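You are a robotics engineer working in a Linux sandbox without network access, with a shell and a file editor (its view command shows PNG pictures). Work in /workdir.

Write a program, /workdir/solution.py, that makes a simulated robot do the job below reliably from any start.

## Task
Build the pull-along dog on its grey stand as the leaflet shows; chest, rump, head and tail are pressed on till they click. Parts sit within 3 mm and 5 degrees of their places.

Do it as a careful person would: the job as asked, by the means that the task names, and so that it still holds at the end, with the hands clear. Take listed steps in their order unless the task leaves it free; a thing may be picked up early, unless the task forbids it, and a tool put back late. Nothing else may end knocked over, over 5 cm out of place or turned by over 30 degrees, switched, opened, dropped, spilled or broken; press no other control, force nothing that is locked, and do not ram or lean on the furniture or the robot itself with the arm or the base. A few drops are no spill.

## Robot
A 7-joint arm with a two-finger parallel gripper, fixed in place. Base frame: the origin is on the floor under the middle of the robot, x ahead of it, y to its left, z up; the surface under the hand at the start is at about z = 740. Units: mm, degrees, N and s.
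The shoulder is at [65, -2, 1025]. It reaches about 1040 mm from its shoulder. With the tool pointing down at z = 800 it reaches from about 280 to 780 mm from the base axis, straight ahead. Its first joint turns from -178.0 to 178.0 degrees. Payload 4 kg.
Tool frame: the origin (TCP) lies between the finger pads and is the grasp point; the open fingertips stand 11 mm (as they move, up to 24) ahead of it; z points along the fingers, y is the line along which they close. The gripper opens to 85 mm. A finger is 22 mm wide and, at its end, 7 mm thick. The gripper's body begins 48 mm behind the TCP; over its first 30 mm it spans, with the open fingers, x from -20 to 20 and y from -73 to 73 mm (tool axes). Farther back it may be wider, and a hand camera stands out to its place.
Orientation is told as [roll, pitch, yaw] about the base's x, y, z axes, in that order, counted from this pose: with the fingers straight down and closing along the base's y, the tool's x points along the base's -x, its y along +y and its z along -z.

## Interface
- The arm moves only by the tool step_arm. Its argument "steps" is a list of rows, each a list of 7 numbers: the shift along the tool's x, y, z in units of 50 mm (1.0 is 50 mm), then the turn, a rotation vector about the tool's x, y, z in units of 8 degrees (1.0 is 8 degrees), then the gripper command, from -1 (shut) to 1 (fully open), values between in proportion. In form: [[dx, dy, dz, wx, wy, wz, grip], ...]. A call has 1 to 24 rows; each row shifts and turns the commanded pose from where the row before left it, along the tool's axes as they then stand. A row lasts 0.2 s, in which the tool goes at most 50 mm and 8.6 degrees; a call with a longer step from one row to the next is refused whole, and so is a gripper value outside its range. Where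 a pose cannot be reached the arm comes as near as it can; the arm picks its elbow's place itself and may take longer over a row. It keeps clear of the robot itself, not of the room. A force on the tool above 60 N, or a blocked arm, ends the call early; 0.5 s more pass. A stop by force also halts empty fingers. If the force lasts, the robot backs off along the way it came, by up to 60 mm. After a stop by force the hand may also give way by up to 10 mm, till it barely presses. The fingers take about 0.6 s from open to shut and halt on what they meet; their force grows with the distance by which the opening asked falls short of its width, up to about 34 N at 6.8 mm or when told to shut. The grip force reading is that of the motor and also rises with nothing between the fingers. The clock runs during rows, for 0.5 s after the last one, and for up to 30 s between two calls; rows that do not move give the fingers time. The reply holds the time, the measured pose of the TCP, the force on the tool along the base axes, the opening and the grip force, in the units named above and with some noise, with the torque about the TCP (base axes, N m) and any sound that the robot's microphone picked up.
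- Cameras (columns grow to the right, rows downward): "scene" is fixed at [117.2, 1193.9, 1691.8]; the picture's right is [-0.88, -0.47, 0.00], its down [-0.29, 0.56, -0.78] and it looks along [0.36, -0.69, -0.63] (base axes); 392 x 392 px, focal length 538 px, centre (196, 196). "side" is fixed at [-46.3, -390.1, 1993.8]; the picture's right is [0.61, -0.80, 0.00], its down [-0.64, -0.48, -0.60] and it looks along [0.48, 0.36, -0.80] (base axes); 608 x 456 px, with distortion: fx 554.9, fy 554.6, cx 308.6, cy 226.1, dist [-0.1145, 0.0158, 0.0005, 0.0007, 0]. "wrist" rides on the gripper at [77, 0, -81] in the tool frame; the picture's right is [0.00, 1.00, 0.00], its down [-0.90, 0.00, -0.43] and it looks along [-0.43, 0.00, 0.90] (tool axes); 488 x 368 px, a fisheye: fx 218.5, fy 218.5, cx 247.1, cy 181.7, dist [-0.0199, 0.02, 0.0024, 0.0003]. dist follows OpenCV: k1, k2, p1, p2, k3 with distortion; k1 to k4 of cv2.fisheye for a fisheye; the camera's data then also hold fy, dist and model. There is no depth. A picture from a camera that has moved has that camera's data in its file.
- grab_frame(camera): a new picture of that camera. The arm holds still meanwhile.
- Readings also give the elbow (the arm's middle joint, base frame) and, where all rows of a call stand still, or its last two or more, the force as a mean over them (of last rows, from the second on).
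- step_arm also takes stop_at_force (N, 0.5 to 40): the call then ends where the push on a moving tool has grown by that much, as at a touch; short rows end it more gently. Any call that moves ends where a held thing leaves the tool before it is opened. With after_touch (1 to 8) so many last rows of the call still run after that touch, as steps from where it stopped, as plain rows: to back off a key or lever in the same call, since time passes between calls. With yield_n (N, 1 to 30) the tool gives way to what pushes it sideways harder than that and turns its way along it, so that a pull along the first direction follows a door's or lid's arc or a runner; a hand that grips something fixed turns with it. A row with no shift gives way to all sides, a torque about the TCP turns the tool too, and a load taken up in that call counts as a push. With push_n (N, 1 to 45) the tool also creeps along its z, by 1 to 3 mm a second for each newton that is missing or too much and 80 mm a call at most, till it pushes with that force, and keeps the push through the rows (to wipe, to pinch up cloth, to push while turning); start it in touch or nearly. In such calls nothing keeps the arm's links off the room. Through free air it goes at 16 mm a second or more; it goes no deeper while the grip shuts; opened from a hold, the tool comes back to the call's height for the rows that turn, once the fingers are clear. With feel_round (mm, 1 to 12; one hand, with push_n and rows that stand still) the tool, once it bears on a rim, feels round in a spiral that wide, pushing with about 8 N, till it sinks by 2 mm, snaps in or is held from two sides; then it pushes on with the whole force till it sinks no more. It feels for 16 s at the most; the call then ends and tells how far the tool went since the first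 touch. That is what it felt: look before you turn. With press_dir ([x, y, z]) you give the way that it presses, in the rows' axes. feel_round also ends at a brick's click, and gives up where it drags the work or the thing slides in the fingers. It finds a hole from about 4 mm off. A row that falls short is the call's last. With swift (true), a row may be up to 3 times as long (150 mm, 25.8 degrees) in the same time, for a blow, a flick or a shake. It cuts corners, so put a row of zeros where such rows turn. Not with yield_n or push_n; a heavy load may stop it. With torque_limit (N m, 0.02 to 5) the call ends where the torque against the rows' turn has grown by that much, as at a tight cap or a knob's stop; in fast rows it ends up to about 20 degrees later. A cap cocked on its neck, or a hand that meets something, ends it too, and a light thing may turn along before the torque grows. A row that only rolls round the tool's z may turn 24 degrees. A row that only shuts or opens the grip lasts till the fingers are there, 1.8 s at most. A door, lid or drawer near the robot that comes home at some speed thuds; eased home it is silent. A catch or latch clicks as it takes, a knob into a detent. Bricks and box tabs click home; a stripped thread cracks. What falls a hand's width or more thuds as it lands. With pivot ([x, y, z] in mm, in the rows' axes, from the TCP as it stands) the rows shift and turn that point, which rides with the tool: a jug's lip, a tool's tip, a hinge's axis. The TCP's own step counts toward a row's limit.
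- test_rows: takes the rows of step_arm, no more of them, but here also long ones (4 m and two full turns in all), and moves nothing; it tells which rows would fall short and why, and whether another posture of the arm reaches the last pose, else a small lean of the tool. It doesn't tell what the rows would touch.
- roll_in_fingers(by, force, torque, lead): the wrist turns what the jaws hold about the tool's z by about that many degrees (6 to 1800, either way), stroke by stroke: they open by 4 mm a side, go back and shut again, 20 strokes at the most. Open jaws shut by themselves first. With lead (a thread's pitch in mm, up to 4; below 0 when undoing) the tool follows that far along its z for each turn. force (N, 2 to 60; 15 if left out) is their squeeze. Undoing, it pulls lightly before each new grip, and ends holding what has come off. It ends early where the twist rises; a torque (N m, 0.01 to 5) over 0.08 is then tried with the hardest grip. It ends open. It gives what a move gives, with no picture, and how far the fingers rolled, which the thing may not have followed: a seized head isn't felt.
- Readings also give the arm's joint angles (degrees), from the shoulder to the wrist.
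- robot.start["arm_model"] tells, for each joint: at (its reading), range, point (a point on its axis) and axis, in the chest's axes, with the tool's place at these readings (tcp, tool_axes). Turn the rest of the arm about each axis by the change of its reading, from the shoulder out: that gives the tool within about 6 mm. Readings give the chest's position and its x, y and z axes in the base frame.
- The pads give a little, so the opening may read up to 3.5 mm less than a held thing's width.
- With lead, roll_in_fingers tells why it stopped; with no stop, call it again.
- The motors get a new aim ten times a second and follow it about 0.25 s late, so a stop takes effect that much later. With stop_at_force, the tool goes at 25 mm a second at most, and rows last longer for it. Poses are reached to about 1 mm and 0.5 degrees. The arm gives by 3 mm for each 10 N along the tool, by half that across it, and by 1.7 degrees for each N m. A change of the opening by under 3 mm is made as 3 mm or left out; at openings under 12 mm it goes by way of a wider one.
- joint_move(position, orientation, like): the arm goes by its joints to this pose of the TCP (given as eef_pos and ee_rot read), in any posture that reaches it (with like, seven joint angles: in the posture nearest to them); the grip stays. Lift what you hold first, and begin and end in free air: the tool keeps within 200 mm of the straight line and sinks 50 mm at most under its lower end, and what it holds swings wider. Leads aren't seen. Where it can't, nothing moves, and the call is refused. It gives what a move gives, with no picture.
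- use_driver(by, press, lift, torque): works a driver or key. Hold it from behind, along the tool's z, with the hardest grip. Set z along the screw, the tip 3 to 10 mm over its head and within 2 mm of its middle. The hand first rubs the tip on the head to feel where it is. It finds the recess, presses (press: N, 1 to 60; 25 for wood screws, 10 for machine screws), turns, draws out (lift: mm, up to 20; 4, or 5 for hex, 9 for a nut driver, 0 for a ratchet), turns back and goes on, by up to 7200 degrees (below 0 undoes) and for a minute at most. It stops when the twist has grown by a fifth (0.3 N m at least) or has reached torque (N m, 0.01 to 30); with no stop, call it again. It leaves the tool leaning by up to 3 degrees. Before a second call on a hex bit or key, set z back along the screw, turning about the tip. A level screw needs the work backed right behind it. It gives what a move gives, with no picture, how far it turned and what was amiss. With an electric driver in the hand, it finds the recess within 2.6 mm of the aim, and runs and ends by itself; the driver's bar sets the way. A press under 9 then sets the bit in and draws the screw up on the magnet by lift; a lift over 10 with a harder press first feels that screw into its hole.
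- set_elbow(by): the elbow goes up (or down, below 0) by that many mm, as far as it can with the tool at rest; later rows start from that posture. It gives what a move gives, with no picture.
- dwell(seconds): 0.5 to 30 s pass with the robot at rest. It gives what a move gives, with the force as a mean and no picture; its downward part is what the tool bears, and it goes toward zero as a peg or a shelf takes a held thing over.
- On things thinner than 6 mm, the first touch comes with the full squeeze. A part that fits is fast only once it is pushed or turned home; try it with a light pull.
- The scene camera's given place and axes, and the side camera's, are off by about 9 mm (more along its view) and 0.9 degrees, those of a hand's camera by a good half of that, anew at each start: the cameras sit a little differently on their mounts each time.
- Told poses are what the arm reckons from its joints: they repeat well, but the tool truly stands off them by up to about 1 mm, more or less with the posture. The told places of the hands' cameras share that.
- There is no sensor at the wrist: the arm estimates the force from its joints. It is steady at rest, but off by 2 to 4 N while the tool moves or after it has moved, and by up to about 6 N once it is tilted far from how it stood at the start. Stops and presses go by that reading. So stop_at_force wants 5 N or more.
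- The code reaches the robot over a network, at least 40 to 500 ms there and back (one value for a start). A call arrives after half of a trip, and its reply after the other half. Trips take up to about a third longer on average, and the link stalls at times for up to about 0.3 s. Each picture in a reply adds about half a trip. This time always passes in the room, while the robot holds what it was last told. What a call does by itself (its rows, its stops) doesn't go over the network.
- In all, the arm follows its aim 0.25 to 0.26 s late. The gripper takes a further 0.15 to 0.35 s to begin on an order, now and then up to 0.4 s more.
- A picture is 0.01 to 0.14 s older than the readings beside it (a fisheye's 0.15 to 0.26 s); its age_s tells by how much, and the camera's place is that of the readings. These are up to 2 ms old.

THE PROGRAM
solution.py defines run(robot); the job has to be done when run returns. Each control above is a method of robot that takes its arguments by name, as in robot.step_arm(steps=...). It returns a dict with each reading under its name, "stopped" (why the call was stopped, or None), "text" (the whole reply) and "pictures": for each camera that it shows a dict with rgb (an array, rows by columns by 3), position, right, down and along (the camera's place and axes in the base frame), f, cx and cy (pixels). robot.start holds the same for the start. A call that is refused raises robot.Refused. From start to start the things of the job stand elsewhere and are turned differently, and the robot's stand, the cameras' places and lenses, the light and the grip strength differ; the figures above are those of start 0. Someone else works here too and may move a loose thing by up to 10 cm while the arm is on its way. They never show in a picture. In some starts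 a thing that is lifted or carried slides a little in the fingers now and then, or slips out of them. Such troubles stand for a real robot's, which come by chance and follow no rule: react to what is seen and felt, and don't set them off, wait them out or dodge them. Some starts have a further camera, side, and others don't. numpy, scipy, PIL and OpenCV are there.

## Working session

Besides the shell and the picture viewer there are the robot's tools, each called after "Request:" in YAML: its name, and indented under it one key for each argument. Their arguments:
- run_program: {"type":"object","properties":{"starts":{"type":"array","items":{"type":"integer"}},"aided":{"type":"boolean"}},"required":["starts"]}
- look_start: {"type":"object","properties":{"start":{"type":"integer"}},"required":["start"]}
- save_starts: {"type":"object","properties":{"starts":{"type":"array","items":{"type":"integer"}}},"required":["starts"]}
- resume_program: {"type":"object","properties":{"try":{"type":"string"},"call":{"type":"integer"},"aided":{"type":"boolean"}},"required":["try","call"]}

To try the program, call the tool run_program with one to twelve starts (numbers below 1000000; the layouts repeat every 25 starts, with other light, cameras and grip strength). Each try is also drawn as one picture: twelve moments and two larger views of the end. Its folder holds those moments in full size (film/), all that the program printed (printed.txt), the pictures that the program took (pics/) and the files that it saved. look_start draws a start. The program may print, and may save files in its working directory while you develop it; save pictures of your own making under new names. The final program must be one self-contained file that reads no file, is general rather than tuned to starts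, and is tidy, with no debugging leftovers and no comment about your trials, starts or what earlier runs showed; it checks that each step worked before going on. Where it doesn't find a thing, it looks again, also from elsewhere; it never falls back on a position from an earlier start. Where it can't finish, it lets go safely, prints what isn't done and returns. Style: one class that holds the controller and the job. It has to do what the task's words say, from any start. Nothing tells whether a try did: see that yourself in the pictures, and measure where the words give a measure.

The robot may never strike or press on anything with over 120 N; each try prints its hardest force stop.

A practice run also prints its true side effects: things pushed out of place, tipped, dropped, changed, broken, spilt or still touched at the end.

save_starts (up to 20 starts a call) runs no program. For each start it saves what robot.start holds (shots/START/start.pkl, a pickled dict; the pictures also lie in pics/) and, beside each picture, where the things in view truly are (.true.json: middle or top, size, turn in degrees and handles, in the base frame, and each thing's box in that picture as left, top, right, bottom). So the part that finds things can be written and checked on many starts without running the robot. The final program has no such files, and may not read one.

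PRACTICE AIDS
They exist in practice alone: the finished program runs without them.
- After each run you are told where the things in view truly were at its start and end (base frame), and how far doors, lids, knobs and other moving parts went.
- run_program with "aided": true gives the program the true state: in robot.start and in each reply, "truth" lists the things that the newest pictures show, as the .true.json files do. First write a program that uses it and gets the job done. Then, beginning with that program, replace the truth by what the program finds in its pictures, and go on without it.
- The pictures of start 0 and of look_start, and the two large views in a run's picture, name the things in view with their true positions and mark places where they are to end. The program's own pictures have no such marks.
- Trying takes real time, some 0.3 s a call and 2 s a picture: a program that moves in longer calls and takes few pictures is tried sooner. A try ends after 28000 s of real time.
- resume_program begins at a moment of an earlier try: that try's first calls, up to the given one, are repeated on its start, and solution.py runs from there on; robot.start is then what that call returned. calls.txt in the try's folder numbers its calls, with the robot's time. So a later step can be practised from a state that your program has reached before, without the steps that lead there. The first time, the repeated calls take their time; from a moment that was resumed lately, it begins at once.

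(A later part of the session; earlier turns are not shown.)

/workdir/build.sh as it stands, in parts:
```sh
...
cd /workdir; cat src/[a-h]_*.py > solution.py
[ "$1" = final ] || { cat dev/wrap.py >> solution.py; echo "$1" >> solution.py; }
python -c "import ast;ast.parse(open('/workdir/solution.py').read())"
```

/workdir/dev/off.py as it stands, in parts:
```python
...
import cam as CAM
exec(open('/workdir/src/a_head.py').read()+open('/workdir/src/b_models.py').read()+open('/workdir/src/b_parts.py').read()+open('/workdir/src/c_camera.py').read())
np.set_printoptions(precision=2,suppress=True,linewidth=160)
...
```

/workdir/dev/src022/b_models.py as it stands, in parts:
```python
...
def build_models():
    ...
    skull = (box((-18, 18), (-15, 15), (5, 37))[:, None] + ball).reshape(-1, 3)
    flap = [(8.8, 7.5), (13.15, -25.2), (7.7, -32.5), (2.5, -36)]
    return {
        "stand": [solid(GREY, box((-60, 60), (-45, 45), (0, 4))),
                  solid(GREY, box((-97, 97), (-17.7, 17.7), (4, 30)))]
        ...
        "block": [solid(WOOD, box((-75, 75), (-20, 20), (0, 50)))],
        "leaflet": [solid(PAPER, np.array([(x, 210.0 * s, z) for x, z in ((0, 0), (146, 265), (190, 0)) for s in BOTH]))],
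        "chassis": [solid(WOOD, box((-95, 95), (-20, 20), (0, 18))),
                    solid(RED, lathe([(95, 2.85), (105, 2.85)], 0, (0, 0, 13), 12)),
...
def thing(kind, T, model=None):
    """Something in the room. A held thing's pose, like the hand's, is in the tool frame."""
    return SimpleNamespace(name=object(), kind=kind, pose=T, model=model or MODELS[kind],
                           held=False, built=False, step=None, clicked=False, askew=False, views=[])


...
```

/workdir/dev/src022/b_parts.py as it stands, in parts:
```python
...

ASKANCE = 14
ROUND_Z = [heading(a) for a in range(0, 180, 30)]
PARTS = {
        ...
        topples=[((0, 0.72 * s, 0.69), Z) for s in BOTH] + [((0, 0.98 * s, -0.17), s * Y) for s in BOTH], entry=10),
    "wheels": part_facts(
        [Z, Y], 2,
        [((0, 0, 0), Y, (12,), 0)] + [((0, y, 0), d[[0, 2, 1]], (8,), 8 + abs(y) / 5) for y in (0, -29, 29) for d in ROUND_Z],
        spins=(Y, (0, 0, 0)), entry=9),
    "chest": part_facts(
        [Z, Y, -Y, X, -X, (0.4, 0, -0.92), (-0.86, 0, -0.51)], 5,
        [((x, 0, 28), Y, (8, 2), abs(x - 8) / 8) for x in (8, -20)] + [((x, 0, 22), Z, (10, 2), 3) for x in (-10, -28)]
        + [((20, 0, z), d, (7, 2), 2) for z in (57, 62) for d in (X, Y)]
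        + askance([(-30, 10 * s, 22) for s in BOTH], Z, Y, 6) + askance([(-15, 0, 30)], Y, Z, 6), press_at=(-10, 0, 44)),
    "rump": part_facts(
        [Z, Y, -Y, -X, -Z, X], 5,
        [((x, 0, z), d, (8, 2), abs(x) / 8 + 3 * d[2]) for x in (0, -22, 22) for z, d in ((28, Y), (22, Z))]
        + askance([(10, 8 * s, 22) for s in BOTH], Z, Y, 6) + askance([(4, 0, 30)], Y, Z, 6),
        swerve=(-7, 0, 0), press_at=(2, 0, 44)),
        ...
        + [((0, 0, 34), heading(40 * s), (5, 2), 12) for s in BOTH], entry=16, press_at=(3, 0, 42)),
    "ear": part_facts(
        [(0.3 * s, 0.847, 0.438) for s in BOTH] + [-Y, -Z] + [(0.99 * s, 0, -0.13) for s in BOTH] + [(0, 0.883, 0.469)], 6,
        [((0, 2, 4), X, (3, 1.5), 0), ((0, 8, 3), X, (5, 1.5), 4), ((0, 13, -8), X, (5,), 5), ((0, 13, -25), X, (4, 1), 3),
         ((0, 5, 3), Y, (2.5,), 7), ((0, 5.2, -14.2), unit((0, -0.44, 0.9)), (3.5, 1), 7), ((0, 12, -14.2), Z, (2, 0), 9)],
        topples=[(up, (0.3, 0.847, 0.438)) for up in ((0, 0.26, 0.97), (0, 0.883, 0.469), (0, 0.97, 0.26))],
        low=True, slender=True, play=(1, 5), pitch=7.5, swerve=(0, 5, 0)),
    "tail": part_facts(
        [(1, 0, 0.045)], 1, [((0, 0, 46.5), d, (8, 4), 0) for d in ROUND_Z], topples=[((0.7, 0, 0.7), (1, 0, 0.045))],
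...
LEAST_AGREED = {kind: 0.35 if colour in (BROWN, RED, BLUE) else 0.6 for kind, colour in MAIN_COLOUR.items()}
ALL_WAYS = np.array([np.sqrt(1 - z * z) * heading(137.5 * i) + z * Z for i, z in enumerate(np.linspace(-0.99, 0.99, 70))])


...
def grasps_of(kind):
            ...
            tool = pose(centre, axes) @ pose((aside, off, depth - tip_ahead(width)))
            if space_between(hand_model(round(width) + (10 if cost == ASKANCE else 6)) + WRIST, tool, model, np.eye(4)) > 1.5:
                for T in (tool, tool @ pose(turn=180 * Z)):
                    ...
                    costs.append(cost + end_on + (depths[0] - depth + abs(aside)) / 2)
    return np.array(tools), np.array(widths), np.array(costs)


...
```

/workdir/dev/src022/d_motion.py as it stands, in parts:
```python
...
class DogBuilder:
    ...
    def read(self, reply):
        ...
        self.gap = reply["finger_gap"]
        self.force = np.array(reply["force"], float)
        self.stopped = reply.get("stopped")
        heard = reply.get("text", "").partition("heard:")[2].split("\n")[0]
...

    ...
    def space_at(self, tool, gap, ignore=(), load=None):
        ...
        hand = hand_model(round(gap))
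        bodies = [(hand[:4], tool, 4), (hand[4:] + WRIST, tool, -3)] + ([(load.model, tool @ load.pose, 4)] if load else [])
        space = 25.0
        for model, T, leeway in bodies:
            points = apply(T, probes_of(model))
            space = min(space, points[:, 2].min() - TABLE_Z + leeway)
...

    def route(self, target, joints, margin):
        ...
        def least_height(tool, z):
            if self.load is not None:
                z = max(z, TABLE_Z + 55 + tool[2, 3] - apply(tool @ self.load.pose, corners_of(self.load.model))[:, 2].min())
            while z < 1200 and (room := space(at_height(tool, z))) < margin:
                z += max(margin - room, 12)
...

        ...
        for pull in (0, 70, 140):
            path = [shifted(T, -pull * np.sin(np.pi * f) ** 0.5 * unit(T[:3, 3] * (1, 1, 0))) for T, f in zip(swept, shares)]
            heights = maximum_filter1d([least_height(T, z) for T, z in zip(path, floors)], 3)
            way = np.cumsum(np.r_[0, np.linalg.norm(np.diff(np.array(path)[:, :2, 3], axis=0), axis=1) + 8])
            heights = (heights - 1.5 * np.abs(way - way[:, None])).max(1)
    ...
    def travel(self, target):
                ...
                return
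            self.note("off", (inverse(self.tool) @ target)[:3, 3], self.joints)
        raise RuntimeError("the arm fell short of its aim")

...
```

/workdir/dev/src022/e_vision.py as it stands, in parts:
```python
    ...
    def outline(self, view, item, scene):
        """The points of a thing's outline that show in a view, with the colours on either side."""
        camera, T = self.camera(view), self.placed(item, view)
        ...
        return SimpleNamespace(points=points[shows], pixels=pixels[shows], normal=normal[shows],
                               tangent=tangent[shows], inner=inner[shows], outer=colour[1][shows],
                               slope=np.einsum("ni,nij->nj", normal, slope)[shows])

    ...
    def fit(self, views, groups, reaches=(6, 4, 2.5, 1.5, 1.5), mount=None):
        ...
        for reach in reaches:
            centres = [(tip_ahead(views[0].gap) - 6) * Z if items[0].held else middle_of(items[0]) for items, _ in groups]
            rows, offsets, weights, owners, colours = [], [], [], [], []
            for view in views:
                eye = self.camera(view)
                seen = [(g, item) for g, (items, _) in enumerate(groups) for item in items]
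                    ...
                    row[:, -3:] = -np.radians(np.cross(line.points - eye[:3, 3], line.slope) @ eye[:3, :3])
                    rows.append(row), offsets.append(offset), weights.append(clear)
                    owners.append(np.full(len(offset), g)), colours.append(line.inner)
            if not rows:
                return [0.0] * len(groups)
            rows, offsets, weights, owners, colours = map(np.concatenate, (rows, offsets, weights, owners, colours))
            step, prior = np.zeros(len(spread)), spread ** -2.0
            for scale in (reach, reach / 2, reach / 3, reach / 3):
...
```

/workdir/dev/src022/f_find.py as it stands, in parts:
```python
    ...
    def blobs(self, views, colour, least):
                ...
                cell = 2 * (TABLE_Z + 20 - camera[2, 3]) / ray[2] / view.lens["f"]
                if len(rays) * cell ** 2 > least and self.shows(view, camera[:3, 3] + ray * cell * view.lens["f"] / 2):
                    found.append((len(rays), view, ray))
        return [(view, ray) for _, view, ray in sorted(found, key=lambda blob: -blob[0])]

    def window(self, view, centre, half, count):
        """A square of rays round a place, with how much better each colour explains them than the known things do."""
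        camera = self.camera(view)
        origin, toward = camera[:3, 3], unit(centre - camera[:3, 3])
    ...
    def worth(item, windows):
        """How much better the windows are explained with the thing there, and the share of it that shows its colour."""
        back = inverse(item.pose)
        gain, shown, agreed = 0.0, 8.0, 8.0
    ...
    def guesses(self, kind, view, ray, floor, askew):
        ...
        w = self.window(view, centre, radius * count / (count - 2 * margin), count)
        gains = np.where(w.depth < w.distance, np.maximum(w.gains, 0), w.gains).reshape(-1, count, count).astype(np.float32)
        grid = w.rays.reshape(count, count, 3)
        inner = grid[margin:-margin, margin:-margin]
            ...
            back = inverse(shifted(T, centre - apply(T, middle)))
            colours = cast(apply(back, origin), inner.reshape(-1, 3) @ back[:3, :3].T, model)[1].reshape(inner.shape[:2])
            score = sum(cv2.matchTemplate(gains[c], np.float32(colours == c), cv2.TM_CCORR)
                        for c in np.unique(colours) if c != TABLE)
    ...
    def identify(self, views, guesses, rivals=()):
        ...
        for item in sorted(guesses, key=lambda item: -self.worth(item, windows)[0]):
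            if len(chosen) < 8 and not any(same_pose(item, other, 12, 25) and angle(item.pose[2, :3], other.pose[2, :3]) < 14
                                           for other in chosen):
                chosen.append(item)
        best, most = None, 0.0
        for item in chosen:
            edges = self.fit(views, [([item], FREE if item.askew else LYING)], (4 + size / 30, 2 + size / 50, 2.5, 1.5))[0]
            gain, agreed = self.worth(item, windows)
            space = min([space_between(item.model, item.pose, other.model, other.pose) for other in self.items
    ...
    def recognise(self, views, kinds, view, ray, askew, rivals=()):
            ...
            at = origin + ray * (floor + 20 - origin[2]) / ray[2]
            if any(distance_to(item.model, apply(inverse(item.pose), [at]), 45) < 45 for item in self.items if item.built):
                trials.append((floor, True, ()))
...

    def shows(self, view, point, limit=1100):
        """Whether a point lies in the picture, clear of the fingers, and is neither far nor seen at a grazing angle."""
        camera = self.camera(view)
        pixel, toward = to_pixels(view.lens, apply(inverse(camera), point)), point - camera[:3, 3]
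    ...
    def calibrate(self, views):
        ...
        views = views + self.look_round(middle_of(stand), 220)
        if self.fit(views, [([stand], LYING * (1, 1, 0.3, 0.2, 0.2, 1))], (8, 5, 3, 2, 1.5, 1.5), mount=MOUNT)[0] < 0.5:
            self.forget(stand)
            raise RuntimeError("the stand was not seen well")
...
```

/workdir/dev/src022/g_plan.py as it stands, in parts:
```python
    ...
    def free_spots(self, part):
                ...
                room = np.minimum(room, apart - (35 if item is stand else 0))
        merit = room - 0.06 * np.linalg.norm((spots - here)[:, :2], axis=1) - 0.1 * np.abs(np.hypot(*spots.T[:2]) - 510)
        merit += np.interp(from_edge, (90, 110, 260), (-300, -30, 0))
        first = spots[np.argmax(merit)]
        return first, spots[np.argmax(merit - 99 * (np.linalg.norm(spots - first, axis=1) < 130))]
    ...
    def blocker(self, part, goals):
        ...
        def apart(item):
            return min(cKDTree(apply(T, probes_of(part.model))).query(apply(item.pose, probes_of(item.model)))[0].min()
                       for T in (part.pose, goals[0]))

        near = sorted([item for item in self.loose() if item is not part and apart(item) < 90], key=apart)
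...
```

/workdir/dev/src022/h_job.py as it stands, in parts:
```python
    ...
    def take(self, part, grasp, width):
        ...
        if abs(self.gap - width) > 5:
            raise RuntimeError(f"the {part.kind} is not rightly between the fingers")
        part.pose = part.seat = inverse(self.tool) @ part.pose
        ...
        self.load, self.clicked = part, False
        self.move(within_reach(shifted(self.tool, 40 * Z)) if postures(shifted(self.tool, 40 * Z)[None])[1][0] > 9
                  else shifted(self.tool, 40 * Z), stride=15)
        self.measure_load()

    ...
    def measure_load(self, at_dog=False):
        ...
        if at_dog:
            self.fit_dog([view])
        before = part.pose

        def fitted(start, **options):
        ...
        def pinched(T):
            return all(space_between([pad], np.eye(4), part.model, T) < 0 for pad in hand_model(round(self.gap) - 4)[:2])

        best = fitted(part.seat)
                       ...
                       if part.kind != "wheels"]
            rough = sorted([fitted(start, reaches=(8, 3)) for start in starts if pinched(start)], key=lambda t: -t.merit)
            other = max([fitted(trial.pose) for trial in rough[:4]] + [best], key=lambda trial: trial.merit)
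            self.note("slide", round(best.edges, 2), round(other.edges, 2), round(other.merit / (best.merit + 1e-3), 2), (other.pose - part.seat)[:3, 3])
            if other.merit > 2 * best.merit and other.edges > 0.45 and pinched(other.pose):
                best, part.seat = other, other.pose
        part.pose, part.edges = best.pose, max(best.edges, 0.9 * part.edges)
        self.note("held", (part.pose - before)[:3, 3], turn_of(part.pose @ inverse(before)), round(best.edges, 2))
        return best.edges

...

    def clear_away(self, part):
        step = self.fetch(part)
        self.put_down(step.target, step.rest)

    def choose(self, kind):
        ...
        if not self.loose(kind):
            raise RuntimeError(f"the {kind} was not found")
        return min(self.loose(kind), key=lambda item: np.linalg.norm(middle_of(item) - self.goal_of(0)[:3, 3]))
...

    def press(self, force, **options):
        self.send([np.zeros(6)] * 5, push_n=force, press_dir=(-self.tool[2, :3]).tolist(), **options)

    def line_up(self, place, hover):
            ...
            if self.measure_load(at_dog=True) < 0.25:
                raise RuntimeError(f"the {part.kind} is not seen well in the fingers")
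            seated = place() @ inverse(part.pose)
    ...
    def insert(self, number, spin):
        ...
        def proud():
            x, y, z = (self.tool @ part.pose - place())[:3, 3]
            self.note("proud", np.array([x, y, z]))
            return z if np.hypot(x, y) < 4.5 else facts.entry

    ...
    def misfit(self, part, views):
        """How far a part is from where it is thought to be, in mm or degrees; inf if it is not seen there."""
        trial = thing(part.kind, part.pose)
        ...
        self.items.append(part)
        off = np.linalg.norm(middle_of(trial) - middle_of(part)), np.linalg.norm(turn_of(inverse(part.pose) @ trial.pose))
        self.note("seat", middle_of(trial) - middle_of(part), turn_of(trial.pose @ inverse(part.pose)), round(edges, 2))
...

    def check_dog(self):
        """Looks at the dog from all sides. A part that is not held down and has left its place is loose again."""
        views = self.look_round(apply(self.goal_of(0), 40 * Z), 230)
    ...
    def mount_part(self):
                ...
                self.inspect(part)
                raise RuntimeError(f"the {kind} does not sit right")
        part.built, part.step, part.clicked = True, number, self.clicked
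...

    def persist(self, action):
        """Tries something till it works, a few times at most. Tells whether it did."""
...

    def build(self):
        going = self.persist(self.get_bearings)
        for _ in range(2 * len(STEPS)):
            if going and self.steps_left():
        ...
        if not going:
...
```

```bash
cd /workdir; cat > /tmp/e2.py <<'EOF'
exec(open('/workdir/dev/ed.py').read())
# --- debug notes out
sub('src/d_motion.py', '''            self.note("off", (inverse(self.tool) @ target)[:3, 3], self.joints)\n''', '')
span('src/h_job.py', '            self.note("slide"', '            if other.merit > 2', '')
span('src/h_job.py', '        self.note("held"', '        return best.edges', '')
sub('src/h_job.py', '''            self.fit_dog([view])
        before = part.pose
''', '''            self.fit_dog([view])
''')
sub('src/h_job.py', '''            self.note("proud", np.array([x, y, z]))\n''', '')
span('src/h_job.py', '        off = np.linalg.norm(middle_of(trial)', '\n    def check_dog', '''        shift = np.linalg.norm(middle_of(trial) - middle_of(part))
        turn = np.linalg.norm(turn_of(inverse(part.pose) @ trial.pose))
        return max(shift, turn * 3 / 5) if edges > 0.4 else np.inf
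''')
sub('src/h_job.py', '''in mm or degrees; inf if it is not seen there."""''', '''in mm (5 degrees count as 3); inf if not seen there."""''')
# --- wording
sub('src/h_job.py', 'f"the {part.kind} is not rightly between the fingers"', 'f"the fingers did not close rightly on the {part.kind}"')
sub('src/h_job.py', 'f"the {kind} was not found"', 'f"the {kind} could not be found"')
sub('src/h_job.py', 'f"the {part.kind} is not seen well in the fingers"', 'f"the {part.kind} cannot be seen well in the fingers"')
sub('src/h_job.py', 'f"the {kind} does not sit right"', 'f"the {kind} did not end up in place"')
# --- long lines
sub('src/b_models.py', '''        "leaflet": [solid(PAPER, np.array([(x, 210.0 * s, z) for x, z in ((0, 0), (146, 265), (190, 0)) for s in BOTH]))],
''', '''        "leaflet": [solid(PAPER, np.array([(x, 210.0 * s, z) for x, z in easel for s in BOTH]))],
''')
sub('src/b_models.py', '''    flap = [(8.8, 7.5), (13.15, -25.2), (7.7, -32.5), (2.5, -36)]
''', '''    flap = [(8.8, 7.5), (13.15, -25.2), (7.7, -32.5), (2.5, -36)]
    easel = [(0, 0), (146, 265), (190, 0)]
''')
span('src/b_parts.py', '''    "wheels": part_facts(''', '''    "rump": part_facts(''', '''    "wheels": part_facts(
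        [Z, Y], 2,
        [((0, 0, 0), Y, (12,), 0)]
        + [((0, y, 0), d[[0, 2, 1]], (8,), 8 + abs(y) / 5) for y in (0, -29, 29) for d in ROUND_Z],
        spins=(Y, (0, 0, 0)), entry=9),
    "chest": part_facts(
        [Z, Y, -Y, X, -X, (0.4, 0, -0.92), (-0.86, 0, -0.51)], 5,
        [((x, 0, 28), Y, (8, 2), abs(x - 8) / 8) for x in (8, -20)]
        + [((x, 0, 22), Z, (10, 2), 3) for x in (-10, -28)]
        + [((20, 0, z), d, (7, 2), 2) for z in (57, 62) for d in (X, Y)]
        + askance([(-30, 10 * s, 22) for s in BOTH], Z, Y, 6) + askance([(-15, 0, 30)], Y, Z, 6),
        press_at=(-10, 0, 44)),
''')
span('src/b_parts.py', '''    "ear": part_facts(''', '''        topples=[(up, (0.3''', '''    "ear": part_facts(
        [(0.3 * s, 0.847, 0.438) for s in BOTH] + [-Y, -Z] + [(0.99 * s, 0, -0.13) for s in BOTH]
        + [(0, 0.883, 0.469)], 6,
        [((0, 2, 4), X, (3, 1.5), 0), ((0, 8, 3), X, (5, 1.5), 4), ((0, 13, -8), X, (5,), 5),
         ((0, 13, -25), X, (4, 1), 3), ((0, 5, 3), Y, (2.5,), 7),
         ((0, 5.2, -14.2), unit((0, -0.44, 0.9)), (3.5, 1), 7), ((0, 12, -14.2), Z, (2, 0), 9)],
''')
sub('src/b_parts.py', '''ALL_WAYS = np.array([np.sqrt(1 - z * z) * heading(137.5 * i) + z * Z for i, z in enumerate(np.linspace(-0.99, 0.99, 70))])
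''', '''ALL_WAYS = [np.sqrt(1 - z * z) * heading(137.5 * i) + z * Z for i, z in enumerate(np.linspace(-0.99, 0.99, 70))]
''')
span('src/b_parts.py', '''            if space_between(hand_model(round(width)''', '''    return np.array(tools)''', '''            hand = hand_model(round(width) + (10 if cost == ASKANCE else 6)) + WRIST
            if space_between(hand, tool, model, np.eye(4)) > 1.5:
                for T in (tool, tool @ pose(turn=180 * Z)):
                    end_on = max(34 - angle(apply(T, CAMERA_PLACE) - centre, Z), 0) * PARTS[kind].slender
                    tools.append(T)
                    widths.append(width)
                    costs.append(cost + end_on + (depths[0] - depth + abs(aside)) / 2)
''')
sub('src/b_parts.py', '''ASKANCE = 14
''', '''ASKANCE = 14  # the cost of such a grip
''')
sub('src/d_motion.py', '''        bodies = [(hand[:4], tool, 4), (hand[4:] + WRIST, tool, -3)] + ([(load.model, tool @ load.pose, 4)] if load else [])
''', '''        bodies = [(hand[:4], tool, 4), (hand[4:] + WRIST, tool, -3)]
        if load is not None:
            bodies.append((load.model, tool @ load.pose, 4))
''')
sub('src/d_motion.py', '''                z = max(z, TABLE_Z + 55 + tool[2, 3] - apply(tool @ self.load.pose, corners_of(self.load.model))[:, 2].min())
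''', '''                lowest = apply(tool @ self.load.pose, corners_of(self.load.model))[:, 2].min()
                z = max(z, TABLE_Z + 55 + tool[2, 3] - lowest)
''')
sub('src/d_motion.py', '''            path = [shifted(T, -pull * np.sin(np.pi * f) ** 0.5 * unit(T[:3, 3] * (1, 1, 0))) for T, f in zip(swept, shares)]
''', '''            path = [shifted(T, -pull * np.sin(np.pi * f) ** 0.5 * unit(T[:3, 3] * (1, 1, 0)))
                    for T, f in zip(swept, shares)]
''')
sub('src/e_vision.py', '''            centres = [(tip_ahead(views[0].gap) - 6) * Z if items[0].held else middle_of(items[0]) for items, _ in groups]
            rows, offsets, weights, owners, colours = [], [], [], [], []
''', '''            centres = [(tip_ahead(views[0].gap) - 6) * Z if items[0].held else middle_of(items[0])
                       for items, _ in groups]
            measured = []
''')
sub('src/e_vision.py', '''                    rows.append(row), offsets.append(offset), weights.append(clear)
                    owners.append(np.full(len(offset), g)), colours.append(line.inner)
            if not rows:
                return [0.0] * len(groups)
            rows, offsets, weights, owners, colours = map(np.concatenate, (rows, offsets, weights, owners, colours))
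''', '''                    measured.append((row, offset, clear, np.full(len(offset), g), line.inner))
            if not measured:
                return [0.0] * len(groups)
            rows, offsets, weights, owners, colours = map(np.concatenate, zip(*measured))
''')
sub('src/f_find.py', '''                if len(rays) * cell ** 2 > least and self.shows(view, camera[:3, 3] + ray * cell * view.lens["f"] / 2):
''', '''                place = camera[:3, 3] + ray * cell * view.lens["f"] / 2
                if len(rays) * cell ** 2 > least and self.shows(view, place):
''')
sub('src/f_find.py', '''        """How much better the windows are explained with the thing there, and the share of it that shows its colour."""
''', '''        """How much better the windows are explained with the thing there, and how much of it has its colour."""
''')
sub('src/f_find.py', '''        """A square of rays round a place, with how much better each colour explains them than the known things do."""
''', '''        """A square of rays round a place, with how much better each colour explains them than what is known."""
''')
sub('src/f_find.py', '''        gains = np.where(w.depth < w.distance, np.maximum(w.gains, 0), w.gains).reshape(-1, count, count).astype(np.float32)
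''', '''        gains = np.float32(np.where(w.depth < w.distance, np.maximum(w.gains, 0), w.gains)).reshape(-1, count, count)
''')
sub('src/f_find.py', '''            colours = cast(apply(back, origin), inner.reshape(-1, 3) @ back[:3, :3].T, model)[1].reshape(inner.shape[:2])
''', '''            _, colours = cast(apply(back, origin), inner.reshape(-1, 3) @ back[:3, :3].T, model)
            colours = colours.reshape(inner.shape[:2])
''')
sub('src/f_find.py', '''            if len(chosen) < 8 and not any(same_pose(item, other, 12, 25) and angle(item.pose[2, :3], other.pose[2, :3]) < 14
                                           for other in chosen):
                chosen.append(item)
''', '''            twins = (same_pose(item, o, 12, 25) and angle(item.pose[2, :3], o.pose[2, :3]) < 14 for o in chosen)
            if len(chosen) < 8 and not any(twins):
                chosen.append(item)
''')
sub('src/f_find.py', '''            edges = self.fit(views, [([item], FREE if item.askew else LYING)], (4 + size / 30, 2 + size / 50, 2.5, 1.5))[0]
''', '''            reaches = (4 + size / 30, 2 + size / 50, 2.5, 1.5)
            edges = self.fit(views, [([item], FREE if item.askew else LYING)], reaches)[0]
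''')
span('src/f_find.py', '''            if any(distance_to(item.model, apply(inverse(item.pose), [at])''', '''\n    def shows''', '''            if any(distance_to(i.model, apply(inverse(i.pose), [at]), 45) < 45 for i in self.items if i.built):
                trials.append((floor, True, ()))
        found = []
        for floor, loosely, others in trials:
            guesses = [guess for kind in kinds for guess in self.guesses(kind, view, ray, floor, loosely)]
            found.append(self.identify(views, guesses, others))
        best = max(filter(None, found), key=lambda item: item.score * (0.95 if item.askew else 1), default=None)
        if askew and best is not None and best.askew:
            return self.identify(views, turned_over(best), [best])
        return best
''')
sub('src/f_find.py', '''        """Whether a point lies in the picture, clear of the fingers, and is neither far nor seen at a grazing angle."""
''', '''        """Whether a point is in the picture, clear of the fingers, and neither far nor seen at a grazing angle."""
''')
sub('src/f_find.py', '''        if self.fit(views, [([stand], LYING * (1, 1, 0.3, 0.2, 0.2, 1))], (8, 5, 3, 2, 1.5, 1.5), mount=MOUNT)[0] < 0.5:
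''', '''        level = LYING * (1, 1, 0.3, 0.2, 0.2, 1)
        if self.fit(views, [([stand], level)], (8, 5, 3, 2, 1.5, 1.5), mount=MOUNT)[0] < 0.5:
''')
sub('src/g_plan.py', '''        merit = room - 0.06 * np.linalg.norm((spots - here)[:, :2], axis=1) - 0.1 * np.abs(np.hypot(*spots.T[:2]) - 510)
        merit += np.interp(from_edge, (90, 110, 260), (-300, -30, 0))
''', '''        merit = room - 0.06 * np.linalg.norm((spots - here)[:, :2], axis=1)
        merit += np.interp(from_edge, (90, 110, 260), (-300, -30, 0)) - 0.1 * np.abs(np.hypot(*spots.T[:2]) - 510)
''')
sub('src/g_plan.py', '''            return min(cKDTree(apply(T, probes_of(part.model))).query(apply(item.pose, probes_of(item.model)))[0].min()
                       for T in (part.pose, goals[0]))
''', '''            tree = cKDTree(apply(item.pose, probes_of(item.model)))
            return min(tree.query(apply(T, probes_of(part.model)))[0].min() for T in (part.pose, goals[0]))
''')
sub('src/h_job.py', '''            return all(space_between([pad], np.eye(4), part.model, T) < 0 for pad in hand_model(round(self.gap) - 4)[:2])
''', '''            pads = hand_model(round(self.gap) - 4)[:2]
            return all(space_between([pad], np.eye(4), part.model, T) < 0 for pad in pads)
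''')
sub('src/h_job.py', '''            rough = sorted([fitted(start, reaches=(8, 3)) for start in starts if pinched(start)], key=lambda t: -t.merit)
''', '''            rough = [fitted(start, reaches=(8, 3)) for start in starts if pinched(start)]
            rough.sort(key=lambda trial: -trial.merit)
''')
sub('src/h_job.py', '''        self.move(within_reach(shifted(self.tool, 40 * Z)) if postures(shifted(self.tool, 40 * Z)[None])[1][0] > 9
                  else shifted(self.tool, 40 * Z), stride=15)
''', '''        lifted = shifted(self.tool, 40 * Z)
        self.move(within_reach(lifted) if postures(lifted[None])[1][0] > 9 else lifted, stride=15)
''')
# --- last resort for a held part
sub('src/h_job.py', '''    def persist(self, action):''', '''    def let_go(self):
        """Lowers whatever is still held till it touches, and opens the hand."""
        if self.load is not None:
            self.follow([shifted(self.tool, (TABLE_Z - self.tool[2, 3]) * Z)], 5, stop_at_force=6)
        self.release()

    def persist(self, action):''')
sub('src/h_job.py', '''        if not going:
            self.persist(self.recover)
''', '''        if not going and not self.persist(self.recover):
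            self.persist(self.let_go)
''')
sub('src/h_job.py', '''    def build(self):
''', '''    def build(self):
        """Does the whole job, draws the hand clear and tells what is not done."""
''')
sub('src/h_job.py', '''    def clear_away(self, part):
''', '''    def clear_away(self, part):
        """Moves a loose part to a free spot."""
''')
sub('src/h_job.py', '''    def press(self, force, **options):
''', '''    def press(self, force, **options):
        """Pushes straight down with a force."""
''')
# --- wrapper keeps the logs
span('dev/wrap.py', '    def note(s, *a):', '    def look(s):', '''    def measure_load(s, at_dog=False):
        before, seat = s.load.pose, s.load.seat
        e = DogBuilder.measure_load(s, at_dog); p = s.load
        a = ('held', (p.pose - before)[:3, 3], turn_of(p.pose @ inverse(before)), round(e, 2)) + (('SLIDE',) if p.seat is not seat else ())
        if SPY.truth:
            m = apply(s.tool, middle_of(p)); T = [t for t in SPY.truth if p.kind in t['name'] and 'centre' in t]
            if T: t = min(T, key=lambda t: np.linalg.norm(t['centre'] - m)); a += ('ERR', (m - t['centre']) @ s.tool[:3, :3], 'tilt', t.get('tilt'))
        log('  ', *a); return e
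    def misfit(s, part, views):
        r = DogBuilder.misfit(s, part, views); log('   seat', part.kind, round(r, 1)); return r
    def release(s):
        proud(s); return DogBuilder.release(s)
''')
sub('dev/wrap.py', 'class Dev(DogBuilder):', '''def proud(s):
    if s.load is not None and s.steps_left():
        d = (s.tool @ s.load.pose - s.goal_of(s.steps_left()[0]))[:3, 3]
        if np.abs(d).max() < 35: log('   proud', d)
class Dev(DogBuilder):''')
sub('dev/wrap.py', '''def _press(s, force, **o):
''', '''def _press(s, force, **o):
    proud(s)
''')
EOF
python /tmp/e2.py; ./build.sh final; awk 'length>119 {print FILENAME":"FNR": "length}' src/*.py; grep -n "note" src/*.py
cat > dev/unused.py <<'EOF'
import ast,collections
t=ast.parse(open('/workdir/solution.py').read())
loads=collections.Counter(n.id for n in ast.walk(t) if isinstance(n,ast.Name) and isinstance(n.ctx,ast.Load))
attrs=collections.Counter(n.attr for n in ast.walk(t) if isinstance(n,ast.Attribute) and isinstance(n.ctx,ast.Load))
for n in ast.walk(t):
    if isinstance(n,ast.FunctionDef):
        if not loads[n.name] and not attrs[n.name]: print('unused def',n.name)
        L={m.id for m in ast.walk(n) if isinstance(m,ast.Name) and isinstance(m.ctx,ast.Load)}
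        S={m.id for m in ast.walk(n) if isinstance(m,ast.Name) and isinstance(m.ctx,ast.Store)}|{a.arg for a in n.args.args}
        if S-L-{'_'}: print(n.name,S-L-{'_'})
    if isinstance(n,ast.Attribute) and isinstance(n.ctx,ast.Store) and not attrs[n.attr]: print('attr',n.attr,n.lineno)
    if isinstance(n,ast.Call) and getattr(n.func,'id','')=='SimpleNamespace':
        for k in n.keywords:
            if not attrs[k.arg]: print('field',k.arg,n.lineno)
for n in t.body:
    for m in ast.walk(n) if isinstance(n,ast.Assign) else []:
        if isinstance(m,ast.Name) and isinstance(m.ctx,ast.Store) and not loads[m.id]: print('global',m.id)
    if isinstance(n,(ast.Import,ast.ImportFrom)):
        for a in n.names:
            if not loads[a.asname or a.name]: print('import',a.name)
EOF
python dev/unused.py
```

```text
unused def run
unused def __init__
field name 216
attr force 575
field outer 793
global _
global _
```

```bash
cd /workdir; cat > /tmp/e3.py <<'EOF'
exec(open('/workdir/dev/ed.py').read())
sub('src/d_motion.py', '''        self.force = np.array(reply["force"], float)\n''', '')
sub('src/e_vision.py', '''tangent=tangent[shows], inner=inner[shows], outer=colour[1][shows],''', '''tangent=tangent[shows], inner=inner[shows],''')
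sub('src/e_vision.py', '''that show in a view, with the colours on either side."""''', '''that show in a view, with the thing's colour at each."""''')
sub('src/b_models.py', '''    """Something in the room. A held thing's pose, like the hand's, is in the tool frame."""
    return SimpleNamespace(name=object(), kind''', '''    """Something in the room, equal to nothing else. A held thing's pose, like the hand's, is in the tool frame."""
    return SimpleNamespace(identity=object(), kind''')
EOF
python /tmp/e3.py; grep -n "\.name\b" dev/wrap.py dev/show.py dev/off.py; ./build.sh; tail -3 solution.py; python dev/tplan.py 109 | cut -c1-250
```

```text
Dev.press = _press
#FLAGS

109 | chas (clear wheels True) 40:0>0 | whee 70:30>0 | whee 70:0>0 | ches 14:0>0 14:45>45 40:0>0 | rump 40:0>0 | coll 38:0>0 | head 40:0>0 | ear 20:13>21 20:50>15 | ear 20:11>21 19:57>7 | tail 18:0>0 t=27
```

Request:
run_program:
  starts: [139,140,144,147,148,125,128,133,134,135]
  aided: false

```text
start 139: the program ran to its end; ended at 1126 s after 552 calls; force stops 0; side effects: none; picture: runs/022_start139/film.png
truly, at the start (base frame, mm): toy chassis middle [439.0, 150.0, 755.0], turned 89.0 degrees; pair of toy wheels middle [722.0, 222.0, 762.0], turned -92.0 degrees; pair of toy wheels middle [567.0, 189.0, 762.0], turned -80.0 degrees; toy collar middle [743.0, 320.0, 745.0], turned -130.0 degrees; toy ear middle [740.0, -262.0, 746.0], turned 174.0 degrees; toy ear middle [553.0, 8.0, 747.0], turned 154.0 degrees; toy dog chest middle [768.0, -453.0, 760.0], turned 82.0 degrees; spotted toy rump middle [447.0, -219.0, 762.0], turned -169.0 degrees; toy dog head middle [581.0, -135.0, 761.0], turned 168.0 degrees; toy tail middle [570.0, -425.0, 811.0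], turned -99.0 degrees
truly, at the end (base frame, mm): toy chassis middle [600.0, 54.0, 785.0], turned -88.0 degrees; pair of toy wheels middle [603.0, -15.0, 782.0], turned -88.0 degrees; pair of toy wheels middle [599.0, 105.0, 782.0], turned -88.0 degrees; toy collar middle [598.0, 112.0, 837.0], turned -40.0 degrees; toy ear middle [614.0, 109.0, 870.0], turned 92.0 degrees; toy ear middle [583.0, 108.0, 870.0], turned -87.0 degrees; toy dog chest middle [599.0, 93.0, 823.0], turned -88.0 degrees; spotted toy rump middle [602.0, -3.0, 810.0], turned -88.0 degrees; toy dog head middle [597.0, 133.0, 863.0], turned -87.0 degrees; toy tail middle [602.0, -21.0, 853.0], turned -60.0 degrees; pull-along dog leaflet middle [892.0, 38.0, 873.0], turned -89.0 degrees
Setback: the ear slipped out of the fingers
The dog is built.

start 140: the program ran to its end; ended at 799 s after 395 calls; force stops 0; side effects: none; picture: runs/022_start140/film.png
truly, at the start (base frame, mm): toy chassis middle [552.0, 455.0, 755.0], turned 91.0 degrees; pair of toy wheels middle [711.0, 158.0, 762.0], turned -98.0 degrees; pair of toy wheels middle [642.0, 245.0, 762.0], turned -119.0 degrees; toy collar middle [542.0, 242.0, 745.0], turned -105.0 degrees; toy ear middle [681.0, 23.0, 767.0], turned 27.0 degrees; toy ear middle [756.0, -156.0, 746.0], turned -23.0 degrees; toy dog chest middle [394.0, -226.0, 760.0], turned -146.0 degrees; spotted toy rump middle [699.0, -387.0, 762.0], turned 107.0 degrees; toy dog head middle [626.0, -163.0, 761.0], turned -6.0 degrees; toy tail middle [790.0, -367.0, 811.0], turned -84.0 degrees
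truly, at the end (base frame, mm): toy chassis middle [650.0, 54.0, 785.0], turned -90.0 degrees; pair of toy wheels middle [432.0, 124.0, 762.0], turned -100.0 degrees; pair of toy wheels middle [642.0, 245.0, 762.0], turned -119.0 degrees; toy collar middle [542.0, 242.0, 745.0], turned -105.0 degrees; toy ear middle [696.0, 11.0, 750.0], turned 73.0 degrees; toy ear middle [756.0, -156.0, 746.0], turned -23.0 degrees; toy dog chest middle [394.0, -226.0, 760.0], turned -146.0 degrees; spotted toy rump middle [699.0, -387.0, 762.0], turned 107.0 degrees; toy dog head middle [626.0, -163.0, 761.0], turned -6.0 degrees; toy tail middle [790.0, -367.0, 811.0], turned -84.0 degrees
Setback: there is no grasp for the ear
Setback: there is no grasp for the ear
Setback: there is no grasp for the ear
Setback: there is no grasp for the ear
Setback: there is no grasp for the ear
Setback: there is no grasp for the ear
Setback: there is no grasp for the ear
Setback: there is no grasp for the ear
Setback: there is no grasp for the ear
Setback: there is no grasp for the ear
Not done: wheels, wheels, chest, rump, collar, head, ear, ear, tail.

start 144: the program ran to its end; ended at 731 s after 434 calls; force stops 0; side effects: none; picture: runs/022_start144/film.png
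truly, at the start (base frame, mm): toy chassis middle [454.0, -102.0, 755.0], turned 72.0 degrees; pair of toy wheels middle [701.0, -112.0, 762.0], turned -63.0 degrees; pair of toy wheels middle [718.0, 94.0, 762.0], turned -59.0 degrees; toy collar middle [636.0, 224.0, 745.0], turned 47.0 degrees; toy ear middle [626.0, -506.0, 746.0], turned -71.0 degrees; toy ear middle [584.0, -263.0, 768.0], turned -82.0 degrees; toy dog chest middle [525.0, -473.0, 760.0], turned 173.0 degrees; spotted toy rump middle [480.0, -330.0, 762.0], turned -39.0 degrees; toy dog head middle [728.0, -260.0, 761.0], turned -36.0 degrees; toy tail middle [759.0, -506.0, 811.0], turned -93.0 degrees
truly, at the end (base frame, mm): toy chassis middle [600.0, -197.0, 785.0], turned -90.0 degrees; pair of toy wheels middle [601.0, -145.0, 782.0], turned -90.0 degrees; pair of toy wheels middle [601.0, -265.0, 782.0], turned -90.0 degrees; toy collar middle [601.0, -138.0, 837.0], turned -42.0 degrees; toy ear middle [586.0, -141.0, 870.0], turned -90.0 degrees; toy ear middle [616.0, -141.0, 870.0], turned 90.0 degrees; toy dog chest middle [601.0, -158.0, 823.0], turned -90.0 degrees; spotted toy rump middle [600.0, -254.0, 810.0], turned -90.0 degrees; toy dog head middle [601.0, -117.0, 863.0], turned -90.0 degrees; toy tail middle [600.0, -272.0, 853.0], turned 29.0 degrees
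The dog is built.

start 147: the program ran to its end; ended at 923 s after 454 calls; force stops 0; side effects: none; picture: runs/022_start147/film.png
truly, at the start (base frame, mm): toy chassis middle [485.0, 108.0, 755.0], turned -155.0 degrees; pair of toy wheels middle [801.0, 107.0, 762.0], turned -93.0 degrees; pair of toy wheels middle [817.0, 207.0, 762.0], turned -99.0 degrees; toy collar middle [698.0, 284.0, 745.0], turned -159.0 degrees; toy ear middle [583.0, -370.0, 746.0], turned 141.0 degrees; toy ear middle [708.0, -130.0, 746.0], turned -95.0 degrees; toy dog chest middle [748.0, -11.0, 760.0], turned -141.0 degrees; spotted toy rump middle [633.0, -256.0, 762.0], turned -21.0 degrees; toy dog head middle [527.0, -69.0, 761.0], turned -9.0 degrees; toy tail middle [700.0, -425.0, 811.0], turned -124.0 degrees
truly, at the end (base frame, mm): toy chassis middle [650.0, -46.0, 785.0], turned -91.0 degrees; pair of toy wheels middle [652.0, 5.0, 782.0], turned -91.0 degrees; pair of toy wheels middle [648.0, -115.0, 782.0], turned -91.0 degrees; toy collar middle [651.0, 13.0, 837.0], turned 96.0 degrees; toy ear middle [666.0, 9.0, 870.0], turned 90.0 degrees; toy ear middle [636.0, 9.0, 870.0], turned -90.0 degrees; toy dog chest middle [651.0, -7.0, 823.0], turned -90.0 degrees; spotted toy rump middle [650.0, -103.0, 810.0], turned -91.0 degrees; toy dog head middle [651.0, 33.0, 863.0], turned -90.0 degrees; toy tail middle [649.0, -121.0, 853.0], turned -176.0 degrees
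The dog is built.

start 148: the program ran to its end; ended at 810 s after 419 calls; force stops 0; side effects: none; picture: runs/022_start148/film.png
truly, at the start (base frame, mm): toy chassis middle [393.0, 302.0, 755.0], turned -108.0 degrees; pair of toy wheels middle [638.0, 249.0, 762.0], turned -90.0 degrees; pair of toy wheels middle [669.0, 330.0, 762.0], turned -118.0 degrees; toy collar middle [723.0, 168.0, 745.0], turned 135.0 degrees; toy ear middle [665.0, -150.0, 746.0], turned -72.0 degrees; toy ear middle [510.0, -200.0, 746.0], turned -130.0 degrees; toy dog chest middle [729.0, -12.0, 760.0], turned -136.0 degrees; spotted toy rump middle [585.0, -320.0, 762.0], turned -85.0 degrees; toy dog head middle [536.0, -81.0, 761.0], turned -151.0 degrees; toy tail middle [716.0, -352.0, 811.0], turned -99.0 degrees
truly, at the end (base frame, mm): toy chassis middle [601.0, 104.0, 785.0], turned -90.0 degrees; pair of toy wheels middle [601.0, 155.0, 782.0], turned -90.0 degrees; pair of toy wheels middle [601.0, 35.0, 782.0], turned -90.0 degrees; toy collar middle [600.0, 163.0, 837.0], turned 92.0 degrees; toy ear middle [585.0, 160.0, 870.0], turned -91.0 degrees; toy ear middle [616.0, 159.0, 870.0], turned 90.0 degrees; toy dog chest middle [601.0, 143.0, 823.0], turned -90.0 degrees; spotted toy rump middle [601.0, 47.0, 810.0], turned -90.0 degrees; toy dog head middle [601.0, 184.0, 863.0], turned -90.0 degrees; toy tail middle [601.0, 29.0, 853.0], turned 122.0 degrees; pull-along dog leaflet middle [910.0, 91.0, 873.0], turned -93.0 degrees
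The dog is built.

start 125: the program ran to its end; ended at 1202 s after 594 calls; force stops 0; side effects: none; picture: runs/022_start125/film.png
truly, at the start (base frame, mm): toy chassis middle [478.0, 386.0, 755.0], turned -175.0 degrees; pair of toy wheels middle [653.0, 371.0, 762.0], turned -91.0 degrees; pair of toy wheels middle [559.0, 518.0, 762.0], turned -81.0 degrees; toy collar middle [809.0, 605.0, 745.0], turned 159.0 degrees; toy ear middle [497.0, 95.0, 746.0], turned -30.0 degrees; toy ear middle [674.0, -7.0, 746.0], turned -39.0 degrees; toy dog chest middle [683.0, 278.0, 760.0], turned 13.0 degrees; spotted toy rump middle [531.0, -125.0, 762.0], turned -64.0 degrees; toy dog head middle [777.0, -83.0, 761.0], turned -108.0 degrees; toy tail middle [647.0, -266.0, 811.0], turned -98.0 degrees
truly, at the end (base frame, mm): toy chassis middle [600.0, 204.0, 785.0], turned -90.0 degrees; pair of toy wheels middle [600.0, 256.0, 782.0], turned -90.0 degrees; pair of toy wheels middle [601.0, 136.0, 782.0], turned -90.0 degrees; toy collar middle [600.0, 263.0, 837.0], turned 49.0 degrees; toy ear middle [615.0, 260.0, 870.0], turned 90.0 degrees; toy ear middle [585.0, 259.0, 870.0], turned -88.0 degrees; toy dog chest middle [600.0, 243.0, 823.0], turned -90.0 degrees; spotted toy rump middle [601.0, 147.0, 810.0], turned -90.0 degrees; toy dog head middle [600.0, 284.0, 863.0], turned -89.0 degrees; toy tail middle [601.0, 129.0, 853.0], turned -91.0 degrees
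Setback: the chest slipped out of the fingers
Setback: the chest slipped out of the fingers
Setback: the ear slipped out of the fingers
The dog is built.

start 128: the program ran to its end; ended at 704 s after 402 calls; force stops 0; side effects: none; picture: runs/022_start128/film.png
truly, at the start (base frame, mm): toy chassis middle [483.0, 288.0, 755.0], turned 167.0 degrees; pair of toy wheels middle [675.0, 270.0, 762.0], turned -89.0 degrees; pair of toy wheels middle [678.0, 342.0, 762.0], turned -90.0 degrees; toy collar middle [552.0, 414.0, 745.0], turned 143.0 degrees; toy ear middle [507.0, -57.0, 746.0], turned 85.0 degrees; toy ear middle [664.0, 68.0, 746.0], turned -175.0 degrees; toy dog chest middle [644.0, -11.0, 760.0], turned -175.0 degrees; spotted toy rump middle [454.0, -216.0, 762.0], turned -117.0 degrees; toy dog head middle [777.0, -212.0, 761.0], turned 120.0 degrees; toy tail middle [587.0, -267.0, 811.0], turned -116.0 degrees; peg block middle [609.0, -222.0, 765.0], turned -116.0 degrees
truly, at the end (base frame, mm): toy chassis middle [600.0, 154.0, 785.0], turned -90.0 degrees; pair of toy wheels middle [600.0, 205.0, 782.0], turned -90.0 degrees; pair of toy wheels middle [601.0, 86.0, 782.0], turned -90.0 degrees; toy collar middle [601.0, 213.0, 837.0], turned 23.0 degrees; toy ear middle [616.0, 209.0, 870.0], turned 91.0 degrees; toy ear middle [585.0, 209.0, 870.0], turned -90.0 degrees; toy dog chest middle [601.0, 193.0, 823.0], turned -90.0 degrees; spotted toy rump middle [600.0, 97.0, 810.0], turned -90.0 degrees; toy dog head middle [601.0, 234.0, 863.0], turned -90.0 degrees; toy tail middle [600.0, 79.0, 853.0], turned 118.0 degrees; pull-along dog leaflet middle [877.0, 226.0, 873.0], turned -103.0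 degrees
The dog is built.

start 133: the program ran to its end; ended at 2273 s after 1253 calls; force stops 0; side effects: none; picture: runs/022_start133/film.png
truly, at the start (base frame, mm): toy chassis middle [491.0, 215.0, 755.0], turned -49.0 degrees; pair of toy wheels middle [721.0, 206.0, 762.0], turned -108.0 degrees; pair of toy wheels middle [667.0, 361.0, 762.0], turned -104.0 degrees; toy collar middle [557.0, 354.0, 745.0], turned -24.0 degrees; toy ear middle [548.0, 18.0, 746.0], turned 141.0 degrees; toy ear middle [622.0, -413.0, 746.0], turned 134.0 degrees; toy dog chest middle [394.0, -292.0, 760.0], turned -131.0 degrees; spotted toy rump middle [409.0, -132.0, 762.0], turned 78.0 degrees; toy dog head middle [636.0, -100.0, 761.0], turned -84.0 degrees; toy tail middle [641.0, -295.0, 811.0], turned -68.0 degrees; peg block middle [623.0, -248.0, 765.0], turned -68.0 degrees
truly, at the end (base frame, mm): toy chassis middle [650.0, 54.0, 785.0], turned -90.0 degrees; pair of toy wheels middle [650.0, 105.0, 782.0], turned -90.0 degrees; pair of toy wheels middle [651.0, -15.0, 782.0], turned -89.0 degrees; toy collar middle [651.0, 113.0, 837.0], turned -112.0 degrees; toy ear middle [634.0, 109.0, 870.0], turned -90.0 degrees; toy ear middle [665.0, 109.0, 870.0], turned 91.0 degrees; toy dog chest middle [650.0, 93.0, 823.0], turned -89.0 degrees; spotted toy rump middle [651.0, -3.0, 810.0], turned -90.0 degrees; toy dog head middle [649.0, 133.0, 863.0], turned -89.0 degrees; toy tail middle [592.0, -40.0, 748.0], turned 65.0 degrees; peg block middle [623.0, -248.0, 765.0], turned -68.0 degrees
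Setback: the chest could not be brought into a fitting grasp
Setback: the rump slipped out of the fingers
Setback: the tail slipped out of the fingers
Setback: the tail slipped out of the fingers
Setback: the tail slipped out of the fingers
Setback: there is no grasp for the tail
Setback: there is no grasp for the tail
Setback: there is no grasp for the tail
Setback: there is no grasp for the tail
Setback: there is no grasp for the tail
Setback: there is no grasp for the tail
Setback: there is no grasp for the tail
Not done: tail.

start 134: the program ran to its end; ended at 980 s after 526 calls; force stops 0; side effects: none; picture: runs/022_start134/film.png
truly, at the start (base frame, mm): toy chassis middle [521.0, 280.0, 755.0], turned 75.0 degrees; pair of toy wheels middle [656.0, 199.0, 762.0], turned -96.0 degrees; pair of toy wheels middle [649.0, 421.0, 762.0], turned -98.0 degrees; toy collar middle [518.0, 545.0, 745.0], turned 156.0 degrees; toy ear middle [751.0, -184.0, 746.0], turned -101.0 degrees; toy ear middle [700.0, -178.0, 746.0], turned -117.0 degrees; toy dog chest middle [500.0, -48.0, 760.0], turned -83.0 degrees; spotted toy rump middle [405.0, -251.0, 762.0], turned 72.0 degrees; toy dog head middle [509.0, 103.0, 761.0], turned 131.0 degrees; toy tail middle [610.0, -367.0, 811.0], turned -116.0 degrees
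truly, at the end (base frame, mm): toy chassis middle [601.0, 104.0, 785.0], turned -90.0 degrees; pair of toy wheels middle [601.0, 35.0, 782.0], turned -90.0 degrees; pair of toy wheels middle [600.0, 155.0, 782.0], turned -90.0 degrees; toy collar middle [600.0, 163.0, 837.0], turned 82.0 degrees; toy ear middle [616.0, 159.0, 870.0], turned 91.0 degrees; toy ear middle [585.0, 159.0, 870.0], turned -88.0 degrees; toy dog chest middle [601.0, 143.0, 823.0], turned -90.0 degrees; spotted toy rump middle [600.0, 47.0, 810.0], turned -90.0 degrees; toy dog head middle [601.0, 184.0, 863.0], turned -90.0 degrees; toy tail middle [600.0, 29.0, 853.0], turned 122.0 degrees; pull-along dog leaflet middle [861.0, 117.0, 873.0], turned -88.0 degrees
Setback: the collar slipped out of the fingers
The dog is built.

start 135: the program ran to its end; ended at 1714 s after 881 calls; force stops 0; side effects: none; picture: runs/022_start135/film.png
truly, at the start (base frame, mm): toy chassis middle [517.0, 514.0, 755.0], turned 74.0 degrees; pair of toy wheels middle [676.0, 342.0, 762.0], turned -93.0 degrees; pair of toy wheels middle [754.0, 437.0, 762.0], turned -100.0 degrees; toy collar middle [436.0, 323.0, 745.0], turned -83.0 degrees; toy ear middle [554.0, -118.0, 746.0], turned 1.0 degrees; toy ear middle [700.0, -110.0, 746.0], turned 102.0 degrees; toy dog chest middle [589.0, -278.0, 760.0], turned -2.0 degrees; spotted toy rump middle [723.0, 42.0, 762.0], turned 2.0 degrees; toy dog head middle [775.0, 131.0, 761.0], turned 135.0 degrees; toy tail middle [838.0, -268.0, 811.0], turned -73.0 degrees
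truly, at the end (base frame, mm): toy chassis middle [650.0, 154.0, 785.0], turned -90.0 degrees; pair of toy wheels middle [650.0, 205.0, 782.0], turned -90.0 degrees; pair of toy wheels middle [651.0, 85.0, 782.0], turned -90.0 degrees; toy collar middle [650.0, 213.0, 837.0], turned 144.0 degrees; toy ear middle [665.0, 209.0, 870.0], turned 90.0 degrees; toy ear middle [634.0, 209.0, 870.0], turned -90.0 degrees; toy dog chest middle [650.0, 193.0, 823.0], turned -90.0 degrees; spotted toy rump middle [651.0, 97.0, 810.0], turned -89.0 degrees; toy dog head middle [649.0, 234.0, 863.0], turned -89.0 degrees; toy tail middle [651.0, 79.0, 853.0], turned 81.0 degrees
Setback: the tail did not end up in place
Setback: the tail slipped out of the fingers
Setback: the tail slipped out of the fingers
Setback: there is no grasp for the tail
Setback: there is no grasp for the tail
The dog is built.
```

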